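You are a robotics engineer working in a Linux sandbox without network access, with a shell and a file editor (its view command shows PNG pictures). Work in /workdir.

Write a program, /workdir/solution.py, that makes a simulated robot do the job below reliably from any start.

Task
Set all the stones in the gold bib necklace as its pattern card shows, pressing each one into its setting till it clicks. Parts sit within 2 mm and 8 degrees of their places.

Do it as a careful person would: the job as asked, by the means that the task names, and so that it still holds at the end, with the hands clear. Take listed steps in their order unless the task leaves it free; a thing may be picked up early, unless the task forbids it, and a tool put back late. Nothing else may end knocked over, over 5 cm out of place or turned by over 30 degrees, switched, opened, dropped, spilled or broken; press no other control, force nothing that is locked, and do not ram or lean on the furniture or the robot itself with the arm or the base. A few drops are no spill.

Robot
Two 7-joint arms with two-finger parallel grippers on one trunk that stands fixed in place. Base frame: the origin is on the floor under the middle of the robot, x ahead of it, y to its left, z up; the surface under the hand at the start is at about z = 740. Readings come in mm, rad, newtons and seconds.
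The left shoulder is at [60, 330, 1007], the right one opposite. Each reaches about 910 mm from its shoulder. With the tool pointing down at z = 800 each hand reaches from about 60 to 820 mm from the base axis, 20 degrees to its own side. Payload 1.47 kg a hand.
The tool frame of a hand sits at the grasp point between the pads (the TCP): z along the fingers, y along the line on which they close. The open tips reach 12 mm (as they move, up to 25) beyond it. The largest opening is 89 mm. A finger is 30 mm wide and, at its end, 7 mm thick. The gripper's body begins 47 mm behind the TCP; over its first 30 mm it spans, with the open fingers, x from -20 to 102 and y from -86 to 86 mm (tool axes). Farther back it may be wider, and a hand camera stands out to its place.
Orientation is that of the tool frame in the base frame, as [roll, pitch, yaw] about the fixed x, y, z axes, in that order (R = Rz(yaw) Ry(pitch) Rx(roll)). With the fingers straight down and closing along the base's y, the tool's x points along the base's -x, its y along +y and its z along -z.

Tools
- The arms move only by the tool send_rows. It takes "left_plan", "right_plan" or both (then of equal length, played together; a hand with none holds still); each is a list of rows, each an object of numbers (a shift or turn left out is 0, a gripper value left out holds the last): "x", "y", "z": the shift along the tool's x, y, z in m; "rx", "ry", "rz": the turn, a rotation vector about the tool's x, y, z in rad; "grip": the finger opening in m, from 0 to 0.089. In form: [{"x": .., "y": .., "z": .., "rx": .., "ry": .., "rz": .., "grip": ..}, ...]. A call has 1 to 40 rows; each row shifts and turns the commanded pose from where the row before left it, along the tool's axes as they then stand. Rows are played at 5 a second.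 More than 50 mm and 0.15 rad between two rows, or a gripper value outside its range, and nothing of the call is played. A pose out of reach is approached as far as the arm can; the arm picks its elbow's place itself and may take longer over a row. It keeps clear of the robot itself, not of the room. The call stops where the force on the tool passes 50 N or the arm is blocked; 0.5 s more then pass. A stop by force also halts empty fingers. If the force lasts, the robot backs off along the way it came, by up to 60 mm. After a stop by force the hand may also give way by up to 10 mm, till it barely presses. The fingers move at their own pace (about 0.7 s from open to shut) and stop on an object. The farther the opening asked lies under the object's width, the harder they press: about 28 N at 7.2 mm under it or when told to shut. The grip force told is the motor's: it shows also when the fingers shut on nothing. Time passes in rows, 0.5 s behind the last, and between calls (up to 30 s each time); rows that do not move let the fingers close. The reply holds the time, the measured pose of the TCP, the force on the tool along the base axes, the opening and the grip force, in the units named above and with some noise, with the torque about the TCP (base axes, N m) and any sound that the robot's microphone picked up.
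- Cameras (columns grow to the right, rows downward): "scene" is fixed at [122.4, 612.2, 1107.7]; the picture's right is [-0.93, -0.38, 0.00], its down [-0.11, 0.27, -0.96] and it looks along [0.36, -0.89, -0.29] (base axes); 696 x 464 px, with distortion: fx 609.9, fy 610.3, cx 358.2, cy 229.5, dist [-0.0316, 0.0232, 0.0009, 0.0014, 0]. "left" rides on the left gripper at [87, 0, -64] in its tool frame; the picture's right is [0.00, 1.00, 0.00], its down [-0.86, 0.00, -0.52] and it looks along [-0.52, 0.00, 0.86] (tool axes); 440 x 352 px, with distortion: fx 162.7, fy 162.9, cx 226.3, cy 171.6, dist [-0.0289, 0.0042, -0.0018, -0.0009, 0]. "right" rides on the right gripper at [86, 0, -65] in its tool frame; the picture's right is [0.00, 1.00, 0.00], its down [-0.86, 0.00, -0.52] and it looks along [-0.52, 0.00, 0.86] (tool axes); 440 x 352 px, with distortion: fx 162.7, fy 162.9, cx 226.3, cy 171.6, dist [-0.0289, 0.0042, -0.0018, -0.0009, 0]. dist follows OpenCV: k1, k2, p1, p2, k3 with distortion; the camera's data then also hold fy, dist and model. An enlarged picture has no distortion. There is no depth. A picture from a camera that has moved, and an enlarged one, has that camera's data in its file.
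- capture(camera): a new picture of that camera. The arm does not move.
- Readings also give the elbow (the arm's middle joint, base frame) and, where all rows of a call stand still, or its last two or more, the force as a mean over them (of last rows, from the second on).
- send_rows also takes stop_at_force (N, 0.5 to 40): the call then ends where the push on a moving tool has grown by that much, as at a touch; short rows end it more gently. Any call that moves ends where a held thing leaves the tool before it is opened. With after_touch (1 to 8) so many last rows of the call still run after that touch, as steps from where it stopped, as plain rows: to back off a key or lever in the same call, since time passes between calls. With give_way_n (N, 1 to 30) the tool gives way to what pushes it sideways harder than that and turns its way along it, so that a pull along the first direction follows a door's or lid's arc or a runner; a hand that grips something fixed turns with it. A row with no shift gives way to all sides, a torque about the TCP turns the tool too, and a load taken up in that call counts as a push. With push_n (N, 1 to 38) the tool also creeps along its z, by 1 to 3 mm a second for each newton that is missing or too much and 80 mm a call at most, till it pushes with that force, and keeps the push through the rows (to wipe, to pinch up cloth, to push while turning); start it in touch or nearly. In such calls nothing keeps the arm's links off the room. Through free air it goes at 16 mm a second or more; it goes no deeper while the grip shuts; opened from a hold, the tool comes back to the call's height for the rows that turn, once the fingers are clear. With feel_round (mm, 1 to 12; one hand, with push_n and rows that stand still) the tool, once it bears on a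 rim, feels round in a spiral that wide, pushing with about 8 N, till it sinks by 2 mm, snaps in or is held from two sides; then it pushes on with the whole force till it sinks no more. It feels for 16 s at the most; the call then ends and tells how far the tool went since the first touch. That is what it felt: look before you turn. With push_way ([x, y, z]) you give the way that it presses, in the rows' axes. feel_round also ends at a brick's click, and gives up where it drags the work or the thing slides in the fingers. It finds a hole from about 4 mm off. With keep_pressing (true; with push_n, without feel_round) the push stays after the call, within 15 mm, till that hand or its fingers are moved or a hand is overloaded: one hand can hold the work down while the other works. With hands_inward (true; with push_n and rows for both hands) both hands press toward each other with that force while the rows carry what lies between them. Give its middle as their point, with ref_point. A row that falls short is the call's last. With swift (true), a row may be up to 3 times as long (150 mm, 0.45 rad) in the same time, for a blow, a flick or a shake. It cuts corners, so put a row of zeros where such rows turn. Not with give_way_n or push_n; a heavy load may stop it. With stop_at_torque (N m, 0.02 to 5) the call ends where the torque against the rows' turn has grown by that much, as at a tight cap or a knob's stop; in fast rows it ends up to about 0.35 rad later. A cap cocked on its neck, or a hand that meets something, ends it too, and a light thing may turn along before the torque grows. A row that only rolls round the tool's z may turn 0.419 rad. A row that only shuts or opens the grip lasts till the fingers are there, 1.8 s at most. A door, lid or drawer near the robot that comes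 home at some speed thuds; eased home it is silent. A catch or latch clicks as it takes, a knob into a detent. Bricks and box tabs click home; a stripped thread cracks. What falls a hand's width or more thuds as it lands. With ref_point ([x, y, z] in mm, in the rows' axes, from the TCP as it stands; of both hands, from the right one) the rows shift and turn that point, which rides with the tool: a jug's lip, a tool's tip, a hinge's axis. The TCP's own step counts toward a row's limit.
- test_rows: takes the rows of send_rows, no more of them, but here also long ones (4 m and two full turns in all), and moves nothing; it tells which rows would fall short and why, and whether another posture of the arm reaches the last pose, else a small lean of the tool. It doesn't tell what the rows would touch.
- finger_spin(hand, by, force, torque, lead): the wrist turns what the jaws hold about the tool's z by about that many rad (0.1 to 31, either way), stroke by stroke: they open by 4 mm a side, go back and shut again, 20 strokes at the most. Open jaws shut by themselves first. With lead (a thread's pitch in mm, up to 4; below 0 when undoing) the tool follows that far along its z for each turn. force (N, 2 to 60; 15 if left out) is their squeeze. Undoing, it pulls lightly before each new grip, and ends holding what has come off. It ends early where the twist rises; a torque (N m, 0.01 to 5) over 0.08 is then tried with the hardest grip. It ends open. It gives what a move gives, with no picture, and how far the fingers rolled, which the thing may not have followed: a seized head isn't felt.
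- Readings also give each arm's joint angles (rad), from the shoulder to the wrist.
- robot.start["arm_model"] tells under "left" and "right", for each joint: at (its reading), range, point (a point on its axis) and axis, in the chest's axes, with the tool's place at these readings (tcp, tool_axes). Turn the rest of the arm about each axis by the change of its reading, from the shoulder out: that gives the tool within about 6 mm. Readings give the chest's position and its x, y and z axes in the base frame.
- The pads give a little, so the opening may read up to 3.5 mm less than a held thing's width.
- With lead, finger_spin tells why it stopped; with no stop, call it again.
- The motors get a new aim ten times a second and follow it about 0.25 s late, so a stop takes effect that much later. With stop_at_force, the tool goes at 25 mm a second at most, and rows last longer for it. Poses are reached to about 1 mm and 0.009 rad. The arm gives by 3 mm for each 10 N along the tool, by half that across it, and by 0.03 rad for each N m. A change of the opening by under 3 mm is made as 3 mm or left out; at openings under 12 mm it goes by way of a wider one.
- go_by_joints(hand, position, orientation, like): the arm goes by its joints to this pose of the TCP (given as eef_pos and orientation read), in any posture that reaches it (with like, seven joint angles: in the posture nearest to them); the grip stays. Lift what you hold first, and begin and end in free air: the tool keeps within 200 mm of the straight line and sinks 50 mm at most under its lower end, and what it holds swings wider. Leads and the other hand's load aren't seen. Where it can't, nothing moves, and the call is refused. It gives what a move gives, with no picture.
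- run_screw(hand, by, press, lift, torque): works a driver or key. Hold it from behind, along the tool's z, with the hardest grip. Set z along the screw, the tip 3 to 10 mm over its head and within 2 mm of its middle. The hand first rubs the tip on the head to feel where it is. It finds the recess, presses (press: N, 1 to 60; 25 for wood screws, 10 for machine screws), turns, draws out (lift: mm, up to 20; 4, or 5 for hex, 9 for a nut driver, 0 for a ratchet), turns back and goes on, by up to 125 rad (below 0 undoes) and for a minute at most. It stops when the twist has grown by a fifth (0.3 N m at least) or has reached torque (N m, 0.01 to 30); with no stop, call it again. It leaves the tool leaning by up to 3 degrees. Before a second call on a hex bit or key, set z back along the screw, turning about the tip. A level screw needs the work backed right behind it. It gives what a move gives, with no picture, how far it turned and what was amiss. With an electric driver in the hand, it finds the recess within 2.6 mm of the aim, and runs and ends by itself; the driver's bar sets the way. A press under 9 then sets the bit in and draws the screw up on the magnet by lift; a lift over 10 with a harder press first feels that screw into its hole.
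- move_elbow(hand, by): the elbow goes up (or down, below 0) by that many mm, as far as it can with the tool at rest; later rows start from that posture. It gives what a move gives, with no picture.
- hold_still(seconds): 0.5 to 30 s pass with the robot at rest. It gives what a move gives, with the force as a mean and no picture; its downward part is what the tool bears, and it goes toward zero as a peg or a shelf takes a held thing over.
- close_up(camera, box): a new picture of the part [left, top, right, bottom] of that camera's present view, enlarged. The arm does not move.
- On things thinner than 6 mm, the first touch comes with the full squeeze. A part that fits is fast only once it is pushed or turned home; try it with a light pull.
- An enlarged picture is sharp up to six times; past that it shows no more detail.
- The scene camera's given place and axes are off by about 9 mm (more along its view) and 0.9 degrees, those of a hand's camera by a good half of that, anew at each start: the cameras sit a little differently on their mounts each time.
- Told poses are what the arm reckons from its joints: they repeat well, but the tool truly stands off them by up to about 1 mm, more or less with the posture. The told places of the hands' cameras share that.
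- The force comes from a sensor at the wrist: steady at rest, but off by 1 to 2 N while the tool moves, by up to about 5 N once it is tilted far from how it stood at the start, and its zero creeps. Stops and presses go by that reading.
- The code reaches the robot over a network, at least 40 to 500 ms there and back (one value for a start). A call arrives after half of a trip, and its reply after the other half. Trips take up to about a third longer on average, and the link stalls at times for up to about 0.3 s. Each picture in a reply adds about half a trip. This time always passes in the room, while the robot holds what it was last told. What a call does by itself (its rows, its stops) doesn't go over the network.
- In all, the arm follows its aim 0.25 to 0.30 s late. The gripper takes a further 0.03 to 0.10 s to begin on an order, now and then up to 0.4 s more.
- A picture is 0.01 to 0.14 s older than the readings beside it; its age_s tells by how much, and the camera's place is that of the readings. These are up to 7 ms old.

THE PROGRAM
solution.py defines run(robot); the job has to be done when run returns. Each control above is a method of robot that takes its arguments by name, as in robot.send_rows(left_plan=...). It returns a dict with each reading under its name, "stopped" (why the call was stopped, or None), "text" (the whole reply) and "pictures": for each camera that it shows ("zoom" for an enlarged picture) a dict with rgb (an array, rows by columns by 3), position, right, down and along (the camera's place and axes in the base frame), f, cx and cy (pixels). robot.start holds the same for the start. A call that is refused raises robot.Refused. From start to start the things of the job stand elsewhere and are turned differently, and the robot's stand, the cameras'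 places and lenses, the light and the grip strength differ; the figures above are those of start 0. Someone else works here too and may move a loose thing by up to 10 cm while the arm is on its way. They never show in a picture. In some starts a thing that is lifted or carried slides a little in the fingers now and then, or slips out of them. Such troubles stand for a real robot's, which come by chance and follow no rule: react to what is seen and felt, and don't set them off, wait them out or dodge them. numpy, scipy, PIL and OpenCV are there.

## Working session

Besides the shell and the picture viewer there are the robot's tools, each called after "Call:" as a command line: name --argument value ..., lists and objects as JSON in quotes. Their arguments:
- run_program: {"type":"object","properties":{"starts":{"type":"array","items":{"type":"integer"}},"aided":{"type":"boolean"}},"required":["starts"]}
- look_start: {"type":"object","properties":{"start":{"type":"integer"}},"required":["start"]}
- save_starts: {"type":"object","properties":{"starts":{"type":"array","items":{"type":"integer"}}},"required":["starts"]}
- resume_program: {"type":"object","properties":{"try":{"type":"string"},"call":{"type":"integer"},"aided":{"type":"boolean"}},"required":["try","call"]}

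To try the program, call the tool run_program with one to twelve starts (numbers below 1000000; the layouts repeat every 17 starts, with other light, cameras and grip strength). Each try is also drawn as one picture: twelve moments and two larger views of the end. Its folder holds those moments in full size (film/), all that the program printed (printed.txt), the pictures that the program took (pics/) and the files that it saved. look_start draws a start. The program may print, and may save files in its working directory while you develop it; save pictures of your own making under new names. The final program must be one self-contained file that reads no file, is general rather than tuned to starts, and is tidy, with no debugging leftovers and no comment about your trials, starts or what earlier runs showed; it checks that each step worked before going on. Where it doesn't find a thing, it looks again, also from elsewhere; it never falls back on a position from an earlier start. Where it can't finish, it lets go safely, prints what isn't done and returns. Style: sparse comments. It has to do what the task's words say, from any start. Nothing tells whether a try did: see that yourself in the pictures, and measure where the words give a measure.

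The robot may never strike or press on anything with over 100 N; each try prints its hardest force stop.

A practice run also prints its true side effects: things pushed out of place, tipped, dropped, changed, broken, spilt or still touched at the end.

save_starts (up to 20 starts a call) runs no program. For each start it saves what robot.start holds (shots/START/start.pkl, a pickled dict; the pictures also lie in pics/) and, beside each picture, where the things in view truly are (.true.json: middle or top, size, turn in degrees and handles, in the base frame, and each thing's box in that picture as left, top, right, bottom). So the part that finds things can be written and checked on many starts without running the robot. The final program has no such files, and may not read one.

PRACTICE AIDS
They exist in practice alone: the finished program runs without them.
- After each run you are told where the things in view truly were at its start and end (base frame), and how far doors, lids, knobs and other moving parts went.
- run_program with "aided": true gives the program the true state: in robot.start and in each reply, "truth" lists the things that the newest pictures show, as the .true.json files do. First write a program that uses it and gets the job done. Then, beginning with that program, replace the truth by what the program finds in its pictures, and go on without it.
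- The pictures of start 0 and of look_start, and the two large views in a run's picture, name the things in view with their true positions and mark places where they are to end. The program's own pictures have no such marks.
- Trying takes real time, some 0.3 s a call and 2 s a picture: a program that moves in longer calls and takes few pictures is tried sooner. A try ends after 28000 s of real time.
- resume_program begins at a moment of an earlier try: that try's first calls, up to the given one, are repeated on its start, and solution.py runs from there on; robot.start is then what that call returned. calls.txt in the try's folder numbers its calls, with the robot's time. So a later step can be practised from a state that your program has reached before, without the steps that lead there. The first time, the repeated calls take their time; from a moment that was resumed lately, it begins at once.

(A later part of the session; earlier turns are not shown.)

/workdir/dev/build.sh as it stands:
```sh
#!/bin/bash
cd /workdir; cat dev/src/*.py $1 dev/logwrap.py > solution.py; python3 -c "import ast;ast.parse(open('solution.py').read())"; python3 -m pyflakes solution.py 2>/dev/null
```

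```bash
cd /workdir; cat dev/src/g_stones.py dev/src/h_plan.py
```

```text
# ---------------------------------------------------------------- seeing stones

class Edges:
    """The edges in a picture, to which a stone's facets can be fitted."""

    def __init__(self, view):
        self.view = view
        image = cv2.GaussianBlur(np.log(view.rgb.astype(np.float32) + 12), (0, 0), 0.9)
        dx, dy = (cv2.Sobel(image, cv2.CV_32F, *order) / 8 for order in ((1, 0), (0, 1)))
        size = np.sqrt((dx * dx + dy * dy).sum(2)) + 1e-6
        strength = size / (size + 0.03) * size / cv2.dilate(size, np.ones((5, 5), np.uint8)) * view.free
        self.field = np.dstack([(dy * dy - dx * dx).sum(2), -2 * (dx * dy).sum(2)]) * (strength / size ** 2)[..., None]

    def blurred(self, sigma):
        return cv2.GaussianBlur(self.field, (0, 0), sigma)

    def scale(self, pos):
        return self.view.focus[0] / max((pos - self.view.pose.pos) @ self.view.pose.rot[:, 2], 30.)

    def wire(self, solid, pose):
        """The visible points of a solid's edges, their doubled directions in the picture and their length."""
        sight = unit(pose.inverse()(self.view.pose.pos) - solid.points)
        facing = (solid.faces * sight[:, None]).sum(2)
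        seen = facing.max(1) > 0.02
        points = solid.points[seen]
        pixels = self.view.project(pose(points))
        run = (self.view.project(pose(points + 0.1 * solid.tangents[seen])) - pixels) @ [1, 1j]
        weight = np.abs(run) * np.where(facing[seen].min(1) < 0.02, 2., 1.)
        weight *= 0.3 + 0.7 * sample(self.view.free, pixels)
        way = (run / (np.abs(run) + 1e-9)) ** 2 * weight / weight.sum()
        return points, np.c_[way.real, way.imag], weight.sum()

    def score(self, solid, pose):
        points, way, _ = self.wire(solid, pose)
        return (sample(self.field, self.view.project(pose(points))) * way).sum()

    def evidence(self, solid, score, pose):
        """Unlike the score, which is a mean, this doesn't favour a pose for showing few edges."""
        return (score - 0.1) * self.wire(solid, pose)[2]

    def slide(self, solid, poses, reach):
        """Slides each pose about on its own height. Gives them where they match best, the best first."""
        shrink = min(1., 2. / self.scale(poses[0].pos))
        field = cv2.resize(self.blurred(0.9 / shrink), None, fx=shrink, fy=shrink, interpolation=cv2.INTER_AREA)
        span = int(reach * self.scale(poses[0].pos) * shrink) + 1
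        pad = span + 60
        field = np.pad(field, ((pad, pad), (pad, pad), (0, 0)))
        found = []
        for pose in poses:
            points, way, length = self.wire(solid, pose)
            cells = ((self.view.project(pose(points)) + 0.5) * shrink + pad).astype(int)[:, ::-1]
            low, high = cells.min(0), cells.max(0) + 1
            if (low < span).any() or (high + span > field.shape[:2]).any():
                continue
            shape = np.zeros((*(high - low), 2), np.float32)
            np.add.at(shape, tuple((cells - low).T), way)
            match = cv2.matchTemplate(field[low[0] - span:high[0] + span, low[1] - span:high[1] + span],
                                      shape, cv2.TM_CCORR)
            shift = (np.array(cv2.minMaxLoc(match)[3]) - span) / shrink
            middle = pose(STONE_MIDDLE)
            moved = self.view.ground(self.view.project(middle) + shift, middle[2])
            found.append(((match.max() - 0.05) * length, Pose(pose.pos + moved - middle, pose.rot)))
        return [pose for _, pose in sorted(found, key=lambda item: -item[0])]

    def refine(self, solid, pose, free):
        """Fits the pose in x, y, r (yaw), d (distance from the camera) and a, b (tilt). Gives score and pose."""
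        moves = dict(zip('xyzabr', np.diag([1, 1, 1, 0.1, 0.1, 0.1])))
        moves['d'] = np.r_[4 * unit(pose(STONE_MIDDLE) - self.view.pose.pos), 0, 0, 0]
        basis = np.array([moves[name] for name in free])
        for blur in (0.35, 0.12):
            field = self.blurred(max(0.6, blur * self.scale(pose.pos)))
            points, way, _ = self.wire(solid, pose)

            def moved(values):
                change = values @ basis
                rot = rotation(change[3:]) @ pose.rot
                return Pose(pose(STONE_MIDDLE) + change[:3] - rot @ STONE_MIDDLE, rot)

            def misfit(values):
                return -(sample(field, self.view.project(moved(values)(points))) * way).sum()

            simplex = np.vstack([np.zeros(len(free)), 1.5 * blur * np.eye(len(free))])
            pose = moved(optimize.minimize(misfit, simplex[0], method='Nelder-Mead', options=dict(
                initial_simplex=simplex, xatol=0.1 * blur, fatol=1e-3, maxfev=400)).x)
        return self.score(solid, pose), pose

    def find(self, solid, poses, reach, free='xyr', tries=3):
        """The best fit that any of the poses leads to, with its score."""
        fits = [self.refine(solid, pose, free) for pose in self.slide(solid, poses, reach)[:tries]]
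        return max(fits, key=lambda fit: self.evidence(solid, *fit), default=(0., poses[0]))

    def find_stone(self, cut, foot, reach):
        """A stone is taken to stand upright unless it fits clearly better askew or tumbled."""
        best = self.find(cut, cut.upright(foot), reach)
        if best[0] < 0.42:
            bar = 1.15 * self.evidence(cut, *best)
            for poses in [cut.upright(foot)] + cut.tumbled(foot):
                score, pose = self.find(cut, poses, reach, 'xyrab', tries=2)
                evidence = self.evidence(cut, score, pose)
                if evidence > bar and pose.tilt > 3 * DEG and score > (0.4 if pose.tilt > 45 * DEG else 0.3):
                    best, bar = (score, pose), evidence
        return best


def blobs(view, z):
    """Pixels of stone-sized patches that differ from what lies all round them."""
    scale = view.focus[0] / (view.pose.pos[2] - z)
    image = np.log(cv2.GaussianBlur(view.rgb.astype(np.float32), (0, 0), 2.2 * scale) + 12)
    contrasts = []
    for angle in np.arange(12) * np.pi / 6:
        shift = np.c_[np.eye(2), 18 * scale * level(angle)[:2]]
        beside = cv2.warpAffine(image, shift, image.shape[1::-1], borderMode=cv2.BORDER_REPLICATE)
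        brighter = (image - beside).mean(2)
        contrasts.append(np.linalg.norm(image - beside - brighter[..., None], axis=2) + 0.8 * np.maximum(brighter, 0))
    contrast = cv2.GaussianBlur(np.sort(contrasts, 0)[1], (0, 0), 2.5 * scale) * view.free
    peaks = (contrast == ndimage.maximum_filter(contrast, int(24 * scale))) & (contrast > 0.11)
    return np.argwhere(peaks)[:, ::-1].astype(float)


def colour_of(view, cut, pose):
    inside = view.mask(pose(0.8 * cut.corners + UP)) & view.free
    pixels = view.rgb[inside > 0].astype(float)
    if not len(pixels):
        return np.ones(3)
    return np.median(pixels / (pixels.sum(1, keepdims=True) + 1), 0) * np.median(pixels.sum(1))


# ---------------------------------------------------------------- choosing grasps

CRUISE = TABLE + 73
LEANS = np.array([0, -10, 10, -15, 15, -20, 20, -25, 25, -30]) * DEG


@dataclass(eq=False)
class Stone:
    cut: Cut
    pose: Pose
    colour: np.ndarray
    score: float
    checked: bool = False

    @property
    def foot(self):
        return self.cut.foot(self.pose)

    @property
    def upright(self):
        return self.pose.tilt < 3 * DEG

    @property
    def tumbled(self):
        return self.pose.tilt > 45 * DEG

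    def holds(self):
        """Bearings of the lines on which the jaws can close on it, each with how much it is disliked."""
        if self.tumbled and self.pose.tilt < 150 * DEG:
            return [(bearing(self.pose.rot[:, 2]) + np.pi / 2, 0.)]
        return [(bearing(self.pose.rot @ level(hold)), 4. * (rank >= self.cut.sure))
                for rank, hold in enumerate(self.cut.holds)]


@dataclass
class Grasp:
    aim: np.ndarray
    width: float
    final: bool = False  # the stone can go to its seat without being put down
    roll: float = 0.  # by leaning this much more, the hand turns the stone's crown upward

    def above(self):
        return np.r_[self.aim[:2], max(CRUISE, self.aim[2] + 15), self.aim[3:]]


def hand_corners(opening):
    knuckle = 56 + 0.34 * opening
    return np.vstack([box((-16, 16), (-knuckle, knuckle), [-48]), box((-38, 38), (-52, 52), (-60, -150)),
                      box([-57], (-30, 30), (-78, -122)), box((75, 111), (-21, 21), (-60, -100)),
                      at_height(ellipse(53, 53, 8), -170.)])


class Room:
    """Where the hand may be: over the ground that the stones lie on, short of the card and within reach."""

    def __init__(self, bib, stones):
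        self.bib = bib
        sides = sorted([stone.foot[1] for stone in stones] + 2 * [bib.pos[1] - 150, bib.pos[1] + 150])
        self.right, self.left = sides[1] - 40, sides[-2] + 40

    def spare(self, aim, opening):
        tool = tool_at(aim)
        corners = tool(hand_corners(opening))
        x, y, z = corners.T
        wrist = tool(-247 * UP)
        stretch = wrist - SHOULDER
        stretch -= 76 * unit(stretch - tool.rot[:, 2] * (stretch @ tool.rot[:, 2]))
        stretch = np.linalg.norm(stretch)
        return min(min(y.min(), tool(-205 * UP)[1] - 110) - min(self.right, aim[1] - 25),
                   max(self.left, aim[1] + 25) - y[z < TABLE + 140].max(initial=-np.inf),
                   (80 + 0.6 * (z - TABLE) - self.bib.inverse()(corners)[:, 0]).min(),
                   2 * (z.min() - TABLE - 40), 642 - stretch, stretch - 165)


def finger_gap(pos, heading, opening, outlines):
    """The gap between the fingertips round `pos` and the nearest of the outlines' points."""
    if not len(outlines):
        return np.inf
    local = np.abs((outlines - pos) @ spin(heading))
    return np.maximum(local[:, 0] - 16, local[:, 1] - opening / 2 - 7.5).min()


def outlines_of(placed):
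    return np.vstack([np.zeros((0, 3))] + [pose(cut.points) for cut, pose in placed])


def grasps(stone, leans):
    """Each way to hold a stone with the fingertips just clear of the ground, and how much it is disliked."""
    for line, cost in stone.holds():
        width = np.ptp(stone.pose(stone.cut.corners) @ level(line))
        for heading in wrap(line + np.array([1, -1]) * np.pi / 2):
            if abs(heading) > HEADING_LIMIT:
                continue
            roll = 0.
            if stone.tumbled and stone.pose.rot[:, 2] @ level(heading) > -0.4:
                roll = (78 if stone.pose.tilt > 150 * DEG else 50) * DEG
            inset = 11 if 0 < roll < 60 * DEG else 7
            for lean in leans:
                rise = 1.3 + inset * np.sin(abs(lean)) if lean else 3.
                pos = stone.foot + rise * UP - attitude(heading, lean) @ [(inset - 15) * np.sign(lean), 0, TIP]
                yield Grasp(np.r_[pos, heading, lean], width, roll=roll * (lean + roll < 51 * DEG)), cost


def choose_grasp(stone, others, room, now, seat, neighbours, failed):
    """The best grasp for a stone. Those like the aims in `failed` are avoided."""
    around, beside = outlines_of(others), outlines_of(neighbours)
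    on_board = stone.foot[2] > TABLE + 15
    options = []
    for grasp, cost in grasps(stone, [0.] if on_board and not stone.tumbled else LEANS):
        heading, lean = grasp.aim[3:]
        cost += 25 * abs(lean + grasp.roll / 2) - 50 * bool(grasp.roll)
        cost += abs(heading - now[3]) + 2 * max(0, -room.spare(grasp.aim, grasp.width + 8))
        cost += 6 * max(0, 2 - finger_gap(stone.foot, heading, grasp.width + 8, around))
        cost += sum(15 * np.cos(heading - aim[3]) ** 4 for aim in failed if np.linalg.norm(aim - grasp.aim) < 40)
        heading += wrap(seat.yaw - stone.pose.yaw, stone.cut.period)
        direct = 3 * abs(heading) + 6 * max(0, 2.5 - finger_gap(seat.pos, heading, grasp.width + 4, beside))
        detour = 100 + 10 * abs(heading) if on_board and stone.upright else 6
        grasp.final = not lean and stone.upright and abs(heading) < HEADING_LIMIT and direct < detour
        options.append((cost + (direct if grasp.final else detour), grasp))
    return min(options, key=lambda option: option[0])[1]
```

```bash
cd /workdir; cat dev/src/i_job.py; cat dev/x2.py; cat dev/logwrap.py
```

```text
# ---------------------------------------------------------------- the job

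BOARD = np.array([[-184., -107.], [74., 107.]])
RELAY_SPOTS = np.array([(-30., 0.), (-5., -28.), (-5., 28.), (22., 0.)])
SURVEY_STATIONS = ((-130, 0, 257), (-50, 90, 210), (-190, -70, 230))
SURVEY_TILES = [(u, v) for u, vs in ((-215, (-235, 255)), (-25, (-235, 255, 10)), (-215, [10]), (165, (-235, 255)))
                for v in vs]
note = lambda *a, **k: None


class Job:
    def __init__(self, robot):
        self.robot = robot
        self.arm = Arm(robot)
        self.eye = Eye(robot, self.arm)
        self.bib = self.room = self.white = self.tints = None
        self.bib_touched = False
        self.todo = list(range(len(LAYOUT)))
        self.loose = {}
        self.shunned, self.failed = [], []

    def seat(self, index):
        return self.bib @ Pose(SEATS[index] + RESTING * UP, np.eye(3))

    def set_stones(self):
        return [(LAYOUT[i][0], self.seat(i)) for i in range(len(LAYOUT)) if i not in self.todo]

    def ground_under(self, pos):
        local = self.bib.inverse()(pos)[:2]
        if cv2.pointPolygonTest(BIB_OUTLINE.astype(np.float32), tuple(local), False) > 0:
            return self.bib.pos[2] + RESTING
        if (local > BOARD[0]).all() and (local < BOARD[1]).all():
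            return self.bib.pos[2] - PLATE
        return TABLE + 4

    def lifted(self):
        now = self.arm.aim
        return raised(now, max(0, CRUISE - now[2]))

    def travel(self, aim, grip=None):
        """Goes to an aim above the work. Larger turns are made upright and over the bib."""
        now, way = self.arm.aim, [self.lifted()]
        if abs(aim[3] - now[3]) > 0.3:
            local = np.clip(self.bib.inverse()(now[:3]), [-130, -60, 0], [-15, 60, 200])
            hub = at_height(self.bib(local), max(CRUISE, min(now[2], aim[2])))
            way += [np.r_[hub, now[3], 0], np.r_[hub, aim[3], 0]]
        return self.arm.go(*way, aim, grip=grip)

    def over_bib(self, u, v, height, lean=0.):
        return np.r_[self.bib([u, v, height]), self.bib.yaw, lean]

    # -- getting to know the bench

    def park_left(self):
        start = self.robot.start
        axes = Rotation.from_euler('xyz', start['left_orientation']).as_matrix()
        shift = (np.array([330., 310., 1120.]) - start['left_eef_pos']) @ axes / 1000
        count = int(np.linalg.norm(shift) / 0.035) + 1
        self.robot.send_rows(left_plan=[dict(zip('xyz', (shift / count).tolist()))] * count)

    def find_bib(self):
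        for pos in ((440, -200, 1050), (580, -200, 1050), (440, -80, 1050), (480, -310, 1050)):
            self.arm.go(np.r_[pos, 0.85 * self.arm.aim[3], 0], np.r_[pos, 0, 0], np.r_[pos, 0, 30 * DEG], grip=88)
            view = self.eye.look()
            match, bib = spot_bib(view)
            note('bib', match, bib.pos)
            if match > 0.75:
                self.bib = bib
                if self.calibrate(view):
                    return
        raise Trouble('the necklace was not found')

    def look_at_bib(self, margin):
        return self.eye.look(self.bib(at_height(BIB_EDGE + margin * unit(BIB_EDGE - BIB_MIDDLE[:2]), 0.)))

    def calibrate(self, first_view):
        """Views of the bib from three sides give both its place and how the camera sits on the hand."""
        views = []
        for heading, height in ((0, 155), (0, 85), (-90, 85), (-90, 155), (90, 155), (90, 85)):
            heading = self.bib.yaw + heading * DEG
            pos = self.bib(BIB_MIDDLE + height * UP) - 45 * level(heading)
            self.arm.go(np.r_[pos, self.arm.aim[3], 0], np.r_[pos, heading, 0], grip=0)
            views.append(self.look_at_bib(20))
        self.eye.register(views + [first_view])
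        bib, mount, agreeing = fit_bib(views, self.bib, self.eye.mount, (14, 8, 4, 2, 1, 1), calibrate=True)
        note('calibrated', bib.pos, bib.yaw, mount, agreeing, self.eye.offset, self.eye.on_tool.pos)
        if agreeing > 120:
            self.bib, self.eye.mount = bib, mount
        return agreeing > 120

    def track_bib(self):
        """The bib has some play between its pins. If it is farther off than that, it is sought anew."""
        for height in (None, 200, 290):
            if height:
                self.travel(self.over_bib(-130, 0, height, 31 * DEG))
                self.bib = spot_bib(self.eye.look())[1]
            self.travel(self.over_bib(-130, 0, 120), grip=0)
            bib, _, agreeing = fit_bib([self.look_at_bib(20)], self.bib, self.eye.mount, (12, 6, 3, 1.5, 1))
            note('track', bib(BIB_MIDDLE) - self.bib(BIB_MIDDLE), bib.yaw - self.bib.yaw, agreeing)
            if agreeing > 150:
                self.bib, self.bib_touched = bib, False
                return
        raise Trouble('the necklace was lost from sight')

    def read_pattern(self):
        for u, v in ((15, 0), (-30, 70), (-30, -70), (-80, 0)):
            self.travel(self.over_bib(u, v, 357, 45 * DEG), grip=88)
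            pattern = read_card(self.eye.look().rgb)
            if pattern:
                self.white, self.tints = pattern
                note('card', self.white, self.tints.round(2).tolist())
                return
        raise Trouble('the pattern card could not be read')

    # -- finding the stones

    def misfit(self, colour, index):
        """How badly a colour suits a seat, the more so if the card shows it on another stone of that cut."""
        gaps = np.linalg.norm(self.tints - colour, axis=1)
        return 3 * gaps[index] - 2 * min(gap for gap, (cut, *_) in zip(gaps, LAYOUT) if cut is LAYOUT[index][0])

    def stone(self, view, cut, score, pose):
        return Stone(cut, pose, tint(colour_of(view, cut, pose), self.white), score)

    def look_closely(self, cut, foot, reach):
        view = self.eye.look(foot + box((-12 - reach, 12 + reach), (-12 - reach, 12 + reach), (0, 12)))
        stone = self.stone(view, cut, *Edges(view).find_stone(cut, foot, reach))
        note('close', cut.name, stone.score, stone.foot, stone.foot - foot, stone.pose.tilt / DEG,
             view=view, cut=cut, pose=stone.pose)
        return stone

    def may_lie_at(self, pos):
        """Rules out the set stones, those drawn on the card and what is far from the work."""
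        u, v, _ = self.bib.inverse()(pos)
        return (abs(v) < 320 and -340 < u < (85 if abs(v) < 180 else 180)
                and all(np.linalg.norm((pos - seat.pos)[:2]) > 10 for _, seat in self.set_stones()))

    def stones_in(self, view, seats):
        edges, found = Edges(view), []
        smooth = cv2.blur(view.rgb, (7, 7))
        for pixel in blobs(view, TABLE + 12):
            z = self.ground_under(view.ground(pixel, self.bib.pos[2] + 5))
            foot = view.ground(pixel, z + 7) - 7 * UP
            colour = tint(smooth[int(pixel[1]), int(pixel[0])], self.white)
            for cut in {LAYOUT[i][0] for i in seats if self.misfit(colour, i) < 0.7 and self.may_lie_at(foot)}:
                score, pose = edges.find(cut, cut.upright(foot), 7)
                if score > 0.13 and view.shows(view.project(pose(cut.corners))).all():
                    found.append(self.stone(view, cut, score, pose))
        return found

    def allot(self, found):
        """Gives each empty seat the likeliest of the stones found, none of them twice."""
        offers = [(stone.score - 0.3 * self.misfit(stone.colour, i), i, stone) for stone in found for i in self.todo
                  if stone.cut is LAYOUT[i][0] and self.misfit(stone.colour, i) < 0.6]
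        self.loose = {}
        for _, index, stone in sorted(offers, key=lambda offer: -offer[0]):
            if index not in self.loose and all(np.linalg.norm((stone.foot - other.foot)[:2]) > 13
                                               for other in self.loose.values()):
                self.loose[index] = stone

    def sift(self, found):
        """Allots the stones found. Doubtful ones must bear an enlarged look, the more so in an odd place."""
        while True:
            self.allot(found)
            stone = next((stone for stone in self.loose.values() if not stone.checked), None)
            if stone is None:
                return
            found.remove(stone)
            if stone.score < 0.4:
                stone = self.look_closely(stone.cut, stone.foot, 6)
            u, v, _ = self.bib.inverse()(stone.foot)
            odd = u > 75 or abs(v) > 265 or any(np.linalg.norm(stone.foot - spot) < 8 for spot in self.shunned)
            if stone.score > (0.38 if odd else 0.28) and self.may_lie_at(stone.foot):
                stone.checked = True
                found.append(stone)

    def survey(self):
        """Looks the bench over, from more sides if need be, until each empty seat has its stone."""
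        found, missing = list(self.loose.values()), [i for i in self.todo if i not in self.loose]
        for station in SURVEY_STATIONS:
            self.travel(self.over_bib(*station, 31 * DEG), grip=0)
            for count, (u, v) in enumerate(SURVEY_TILES, 1):
                view = self.eye.look(self.bib(box((u - 116, u + 116), (v - 145, v + 145), [-15])))
                found += self.stones_in(view, missing)
                if count >= 4:
                    self.sift(found)
                    if sum(stone.score > 0.33 for stone in self.loose.values()) == len(self.todo):
                        break
            note('survey', count, {i: (s.foot.round().tolist(), round(float(s.score), 2)) for i, s in self.loose.items() if i in missing})
            if len(self.loose) == len(self.todo):
                return

    def inspect(self, index, reach):
        """Looks at a seat's stone from close by. Tells whether it is there."""
        foot = self.loose[index].foot
        stone = self.look_closely(LAYOUT[index][0], at_height(foot, self.ground_under(foot)), reach)
        note('inspect', index, stone.score, self.misfit(stone.colour, index))
        if stone.score > 0.3 and self.misfit(stone.colour, index) < 0.75 and self.may_lie_at(stone.foot):
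            self.loose[index], stone.checked = stone, True
            return True
        self.shunned.append(foot)
        return False

    # -- handling a stone

    def plan(self, index):
        others = self.set_stones() + [(other.cut, other.pose) for i, other in self.loose.items() if i != index]
        return choose_grasp(self.loose[index], others, self.room, self.arm.aim, self.seat(index), self.set_stones(),
                            self.failed)

    def approach(self, index):
        """Brings the open jaws over a seat's stone, as it lies now. Gives the grasp, or None."""
        grasp = self.plan(index)
        for _ in range(3):
            self.travel(grasp.above(), grasp.width + 8)
            if not self.inspect(index, 12):
                return None
            grasp = self.plan(index)
            change = grasp.above() - self.arm.aim
            if np.linalg.norm(change[:3]) < 8 and np.hypot(*change[3:]) < 0.3:
                break
        return grasp if self.travel(grasp.above(), grasp.width + 8) else None

    def pick(self, stone, grasp):
        """Takes hold of a stone. Gives its pose in the hand, or None."""
        arm = self.arm
        if stone.foot[2] > TABLE + 15 and stone.upright:
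            arm.move(grasp.aim, step=5., feel=5.)
        else:
            if arm.move(raised(grasp.aim, 1), step=5., feel=5.):
                arm.touch(raised(grasp.aim, -9))
            note('floor', arm.pos[2] - grasp.aim[2])
            self.bib_touched |= stone.foot[2] > TABLE + 15
            arm.shift(np.clip(grasp.aim[2] + 1 - arm.pos[2], 1., 1.5 if grasp.aim[4] else 3.) * UP)
        high = arm.pos[2] - grasp.aim[2]
        if high < (5 if self.failed else 3):
            arm.grip(grasp.width - 8)
        hold = Pose(arm.pos, arm.rot).inverse() @ stone.pose
        note('picked', grasp.aim[3:] / DEG, arm.pos - grasp.aim[:3], arm.width - grasp.width, hold.pos, grasp.final, grasp.roll / DEG)
        hold.pos[1] -= hold(STONE_MIDDLE)[1]
        if arm.holding and abs(arm.width - grasp.width) < 5.5:
            grasp.final &= abs(high) < 2 and abs(arm.width - grasp.width) < 1.5
            return hold
        self.failed.append(grasp.aim)
        self.let_go(max(arm.width, grasp.width) + 6)
        return None

    def let_go(self, opening):
        self.arm.grip(opening)
        self.arm.move(self.lifted())

    def set_down(self):
        """Sinks till the held stone bears on something and lets it go. Tells whether it was still held."""
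        arm = self.arm
        if arm.holding:
            arm.touch(raised(arm.aim, TABLE + 10 - arm.aim[2]))
        held = arm.holding
        note('set down', arm.pos, held)
        self.let_go(arm.width + 6)
        return held

    def carry(self, aim):
        return self.travel(raised(aim, max(12, CRUISE - aim[2]))) and self.arm.holding

    def relay(self, index, grasp, hold):
        """Stands the stone on the board inside the neck ring, where it can be taken anew."""
        arm, cut = self.arm, LAYOUT[index][0]
        heading, lean = grasp.aim[3:]
        if grasp.roll:
            heading, lean = 85 * DEG, lean + grasp.roll
        elif self.loose[index].tumbled:
            heading, lean = np.copysign(1.6, heading), 0.
        elif not lean:
            heading = np.clip(self.heading_for(cut, hold), -1.8, 1.8)
        turned = Pose(np.zeros(3), attitude(heading, lean))
        lowest = turned(np.vstack([hold(cut.corners), box((-15, 15), [0], [TIP])]))[:, 2].min()
        others = [other.foot for i, other in self.loose.items() if i != index]
        spots = sorted(self.bib(at_height(RELAY_SPOTS, -PLATE)),
                       key=lambda spot: -min([45.] + [np.linalg.norm(spot - other) for other in others]))
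        for spot in spots:
            aim = np.r_[spot - at_height(turned(hold(STONE_MIDDLE)), lowest), heading, lean]
            if not self.carry(aim) or arm.move(raised(aim, 5), step=5., feel=5.):
                break
        self.loose[index].pose = standing(*spot, (turned @ hold).yaw)
        return self.set_down()

    def heading_for(self, cut, hold):
        now = Pose(self.arm.pos, self.arm.rot) @ hold
        return self.arm.aim[3] + wrap(self.bib.yaw - now.yaw, cut.period)

    def seating_aim(self, index, hold):
        heading = self.heading_for(LAYOUT[index][0], hold)
        return np.r_[self.seat(index).pos - attitude(heading) @ hold.pos, heading, 0]

    def line_up(self, index, hold):
        """Sees the held stone and its setting in one picture. Gives the aim that brings them together, or None."""
        cut, base = LAYOUT[index][0], self.bib @ Pose(SEATS[index], np.eye(3))
        held = Pose(self.arm.pos, self.arm.rot) @ hold
        view = self.eye.look(np.vstack([held(1.2 * cut.corners), base(1.25 * cut.setting.corners)]))
        expected, edges = view.tool @ hold, Edges(view)
        score, seen = edges.find(cut, [Pose(expected.pos, spin(expected.yaw + turn * DEG)) for turn in (0, -5, 5)], 4)
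        freer, loose = edges.refine(cut, seen, 'xyrdab')
        note('in hand', score, (seen.pos - expected.pos) @ view.tool.rot, wrap(seen.yaw - expected.yaw) / DEG,
             freer, loose.pos[2] - seen.pos[2], loose.tilt / DEG, view=view, cut=cut, pose=seen)
        if score < 0.22 or np.linalg.norm(seen.pos - expected.pos) > 1.7 or (
                freer > score + 0.04 and (loose.tilt > 4 * DEG or abs(loose.pos[2] - seen.pos[2]) > 3)):
            return None
        view.free &= 1 - view.mask(seen(1.06 * cut.corners))
        score, setting = Edges(view).find(cut.setting, [base], 4, 'xy')
        note('setting', index, score, setting.pos - base.pos, view=view, cut=cut, pose=setting)
        if score < 0.2:
            return None
        self.bib = Pose(self.bib.pos + setting.pos - base.pos, self.bib.rot)
        return self.seating_aim(index, view.tool.inverse() @ seen)

    def land(self, aim):
        """Sinks the stone into its setting. If it bears on the rim, it is lifted and tried again."""
        arm = self.arm
        if not arm.move(raised(aim, 9), step=6., feel=5.):
            return False
        miss = np.zeros(5)
        for allowed in (0.55, 0.55, 1.):
            if not arm.move(raised(aim - miss, 3.5), step=3., feel=5.):
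                return False
            arm.touch(raised(aim - miss, -8))
            note('landed', arm.pos - aim[:3])
            if arm.pos[2] < aim[2] + allowed:
                return True
            miss[:2] = 0.6 * (arm.pos - aim[:3])[:2]
        return False

    def place(self, index, grasp, hold):
        """Puts the held stone into its setting or, failing that, down for a new grasp. False if it is lost."""
        for _ in range(2 * grasp.final):
            aim = self.seating_aim(index, hold)
            if not self.carry(aim - np.r_[15 * level(aim[3]), 0, 0]):
                break
            self.bib_touched = True
            aim = self.line_up(index, hold)
            if aim is None:
                break
            if self.land(aim) and self.arm.holding:
                self.let_go(self.arm.width + 4)
                self.loose[index].pose = self.seat(index)
                return True
        return self.arm.holding and self.relay(index, grasp, hold)

    def in_setting(self, index):
        stone, seat = self.loose[index], self.seat(index)
        return (np.linalg.norm(stone.foot - seat.pos) < 1.7 and stone.upright
                and abs(wrap(stone.pose.yaw - seat.yaw, stone.cut.period)) < 12 * DEG)

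    def press(self, index):
        """Presses the stone down with the shut fingertips till it clicks."""
        arm = self.arm
        top = np.r_[self.seat(index).pos + (STONE_HEIGHT + TIP) * UP, arm.aim[3], 0]
        arm.move(raised(top, CRUISE - top[2]), grip=0, rest=1)
        arm.clicked, self.bib_touched = False, True
        if arm.move(raised(top, 3), step=5., feel=5., rest=2):
            unloaded, sink = arm.force, 7.
            arm.pressing = True
            for _ in range(16):
                load = arm.force - unloaded
                if arm.clicked or load[2] > 43 or arm.pos[2] < top[2] - 4.5:
                    break
                if not arm.shift(np.r_[0.3 * load[:2], -sink], step=2., rest=2):
                    break
                sink = np.clip((46 - (arm.force - unloaded)[2]) / 3.5, 1., 4.)
                note('  load', arm.force - unloaded, arm.pos - top[:3], arm.aim[:3] - top[:3])
            note('pressed', index, arm.clicked)
            arm.pressing = False
            arm.move(raised(top, 5), step=6.)
        arm.move(self.lifted())
        return arm.clicked

    def set_stone(self, index):
        self.shunned, self.failed = [], []
        for _ in range(10):
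            if self.bib_touched:
                self.track_bib()
            if index not in self.loose:
                self.survey()
            if index not in self.loose:
                return
            grasp = self.approach(index)
            hold = self.pick(self.loose[index], grasp) if grasp else None
            if hold is None or not self.place(index, grasp, hold):
                del self.loose[index]
            elif self.in_setting(index) and self.inspect(index, 4) and self.in_setting(index) and self.press(index):
                del self.loose[index]
                self.todo.remove(index)
                return

    def work(self):
        self.park_left()
        self.find_bib()
        self.read_pattern()
        self.survey()
        self.room = Room(self.bib, self.loose.values())
        self.arm.linkage.elbow_limit = min(self.arm.linkage.elbow_limit, self.room.right + 150)
        for _ in range(2):
            for index in list(self.todo):
                self.set_stone(index)

    def withdraw(self):
        """Sets down what the hand may hold and takes it clear of the work."""
        if self.arm.holding:
            self.set_down()
        self.arm.move(self.lifted())
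        if self.bib:
            self.travel(self.over_bib(-130, 0, 200, 31 * DEG))


def run(robot):
    job = Job(robot)
    try:
        job.work()
    except (Trouble, robot.Refused) as trouble:
        print('Stopped:', trouble)
    job.withdraw()
    for index in job.todo:
        print(f'Not set: the {LAYOUT[index][0].name} stone at {SEATS[index][:2].round()} on the bib')
    if not job.todo:
        print('All stones are set.')


_place = Job.place
def _awkward_place(self, index, grasp, hold):
    if not hasattr(self, 'rng'):
        self.rng = np.random.default_rng(int(self.eye.lens['f'] * 1000))
        self.awkward = set(self.rng.choice(13, 5, replace=False).tolist())
    rng, arm = self.rng, self.arm
    if index not in self.awkward:
        return _place(self, index, grasp, hold)
    self.awkward.remove(index)
    u, v = rng.uniform(-165, 10), rng.uniform(-135, 135)
    heading, lean = grasp.aim[3:]
    tumble = rng.random() < 0.65
    if tumble:
        heading, lean = (80 if v > -20 else -70) * DEG, 48 * DEG
    else:
        heading, lean = rng.uniform(-0.5, 0.5), 0.
    aim = np.r_[self.bib([u, v, 40]), heading, lean]
    self.carry(aim)
    arm.touch(raised(aim, -40))
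    arm.move(raised(arm.aim, rng.uniform(1, 12)))
    note('LAID', index, LAYOUT[index][0].name, round(u), round(v), tumble, arm.pos)
    self.let_go(arm.width + 12)
    return False
Job.place = _awkward_place


import pickle as _pk, traceback as _tb, time as _tm
np.set_printoptions(suppress=True, precision=2, linewidth=250)
_NOTES = []
class _Log:
    def __init__(s, robot):
        s._r = robot; s.start = robot.start; s.Refused = robot.Refused; s.log = [('start:', {}, robot.start)]; s.tag = ''; s.clock = 0
    def __getattr__(s, name):
        def call(**kw):
            o = getattr(s._r, name)(**kw)
            s.log.append((name + ':' + s.tag, kw, o)); s.clock = o.get('clock', s.clock)
            st = o.get('stopped')
            if st and "row's line" not in st: note('STOP', name, st[:200])
            if o.get('heard'): note('HEARD', o['heard'])
            if name == 'go_by_joints': note('swivel', np.array(o['right_joint angles']) - kw['like'], np.array(o['right_eef_pos']) - kw['position'], o['right_elbow'])
            return o
        return call
def note(*a, view=None, cut=None, pose=None):
    f = lambda x: f'{x:.3f}' if isinstance(x, float) else str(x)
    line = f'[{len(_R.log) - 1} {_R.clock:.0f}s] ' + ' '.join(f(x) for x in a)
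    _NOTES.append(dict(call=len(_R.log) - 1, a=a, cut=cut and cut.name, pose=pose and (pose.pos, pose.rot), cam=view and (view.pose.pos, view.pose.rot, view.tool.pos, view.tool.rot)))
    open('notes.txt', 'a').write(line + '\n')
_run = run
def run(robot):
    global _R
    _R = r = _Log(robot)
    try:
        _run(r)
    except Exception:
        print(_tb.format_exc()[-1500:])
    finally:
        for n, kw, o in r.log:
            for p in o.get('pictures', {}).values():
                p['png'] = cv2.imencode('.png', p.pop('rgb'))[1]
        _pk.dump(r.log, open('log.pkl', 'wb')); _pk.dump(_NOTES, open('notes.pkl', 'wb'))
        E = np.array([o['right_elbow'] for _, _, o in r.log if 'right_elbow' in o])
        print('calls', len(r.log), 'clock', r.clock, 'elbow y', E[:, 1].min(), E[:, 1].max(), 'cpu', round(_tm.process_time()))
```

```bash
cd /workdir; dev/build.sh; cat dev/show.py; cat dev/ed.py; cat dev/story.py; cat dev/calls.py; ls runs | tail -30; python3 dev/show.py 013120:60,72,74 013122:59,61,70,729,744
```

```text
exec(open('dev/off.py').read())
ims=[]
for arg in sys.argv[1:]:
    run,calls=arg.split(':'); L,V=noted(glob.glob(f'runs/{run[:3]}_start{run[3:]}')[0]); calls=[int(c) for c in calls.split(',')]
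    for v in V:
        if v.call in calls and v.a[0]!='setting':
            im=drawfit(v,v.cut,v.fit,(255,0,0)); s=v.a[2] if v.a[0]=='close' else v.a[1]
            cv2.putText(im,f'{run[3:]}:{v.call} {s:.2f} t{v.fit.tilt/DEG:.0f}',(5,24),0,.8,(255,255,0),2); ims.append(im)
save('/tmp/a.png',ims,4,0.85)
def sub(p,a,b,n=1):
    s=open(p).read(); assert s.count(a)==n,(p,a,s.count(a)); open(p,'w').write(s.replace(a,b))
def between(p,a,b,new):
    s=open(p).read(); i=s.index(a); j=s.index(b,i) if b else len(s); open(p,'w').write(s[:i]+new+s[j:])
A,B,C,D,E,F,G,H,I=['/workdir/dev/src/'+n for n in 'a_base.py b_model.py c_arm.py d_view.py e_bib.py f_card.py g_stones.py h_plan.py i_job.py'.split()]
import sys,glob,pickle,numpy as np
for run in sorted(glob.glob(f'runs/{sys.argv[1]}_*')):
    N=pickle.load(open(run+'/notes.pkl','rb')); S={}; idx=None; last=None
    for n in N:
        a=n['a']
        if a[0]=='calibrated': O=a[1]
        if a[0]=='close': last=a
        if a[0]=='inspect': idx=a[1]; cur=f'({last[3][0]-O[0]:.0f},{last[3][1]-O[1]:.0f},{last[3][2]:.0f} t{last[5]:.0f} s{last[2]:.2f})' 
        if a[0]=='inspect' and a[2]<0.3 and idx in S: S[idx].append('?')
        if a[0]=='LAID': S[a[1]]=[f'{a[2]} @{n["call"]}:']
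        if a[0]=='STOP' and 'held thing' in a[2]: S.setdefault(idx,[]).append(f'SLIP@{n["call"]}')
        if idx in S:
            if a[0]=='picked': S[idx].append(cur+(f'X{a[2][2]:.0f}' if a[3]>5.5 else 'MISS' if a[3]<-5.5 else f'roll{a[6]:.0f}' if a[6] else 'F' if a[5] else 'r'))
            if a[0]=='pressed': S[idx].append('SET' if a[2] else 'noclick')
    print(run)
    for i,s in S.items(): print('  ',i,' '.join(s[:9]),*(['...',len(s),s[-1]] if len(s)>9 else []))
import sys,pickle,numpy as np
np.set_printoptions(suppress=True,precision=1,linewidth=250)
L=pickle.load(open(sys.argv[1]+'/log.pkl','rb'))
for i in range(int(sys.argv[2]),int(sys.argv[3])+1):
    n,kw,o=L[i]
    if 'right_eef_pos' not in o: print(i,n,kw); continue
    rows=kw.get('right_plan',[])
    g=[round(r['grip']*1000,1) for r in rows if 'grip' in r]
    print(i,n,len(rows),'g',g[-1:] ,'f',kw.get('stop_at_force',''),'t',round(o['clock'],1),np.array(o['right_eef_pos']),np.round(np.degrees(o['right_orientation'])),'w',o['right_gripper_width'],o['right_gripper_force'],'F',np.array(o['right_contact_force']),(o.get('stopped') or '')[:70],o.get('heard') or '')
009_start80
010_start33
011_start32
011_start34
011_start37
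011_start41
011_start45
011_start46
011_start47
011_start50
012_start100
012_start101
012_start102
012_start103
012_start104
012_start105
012_start106
012_start107
012_start108
012_start109
012_start110
012_start111
013_start119
013_start120
013_start122
013_start125
013_start127
013_start128
013_start130
013_start133
```

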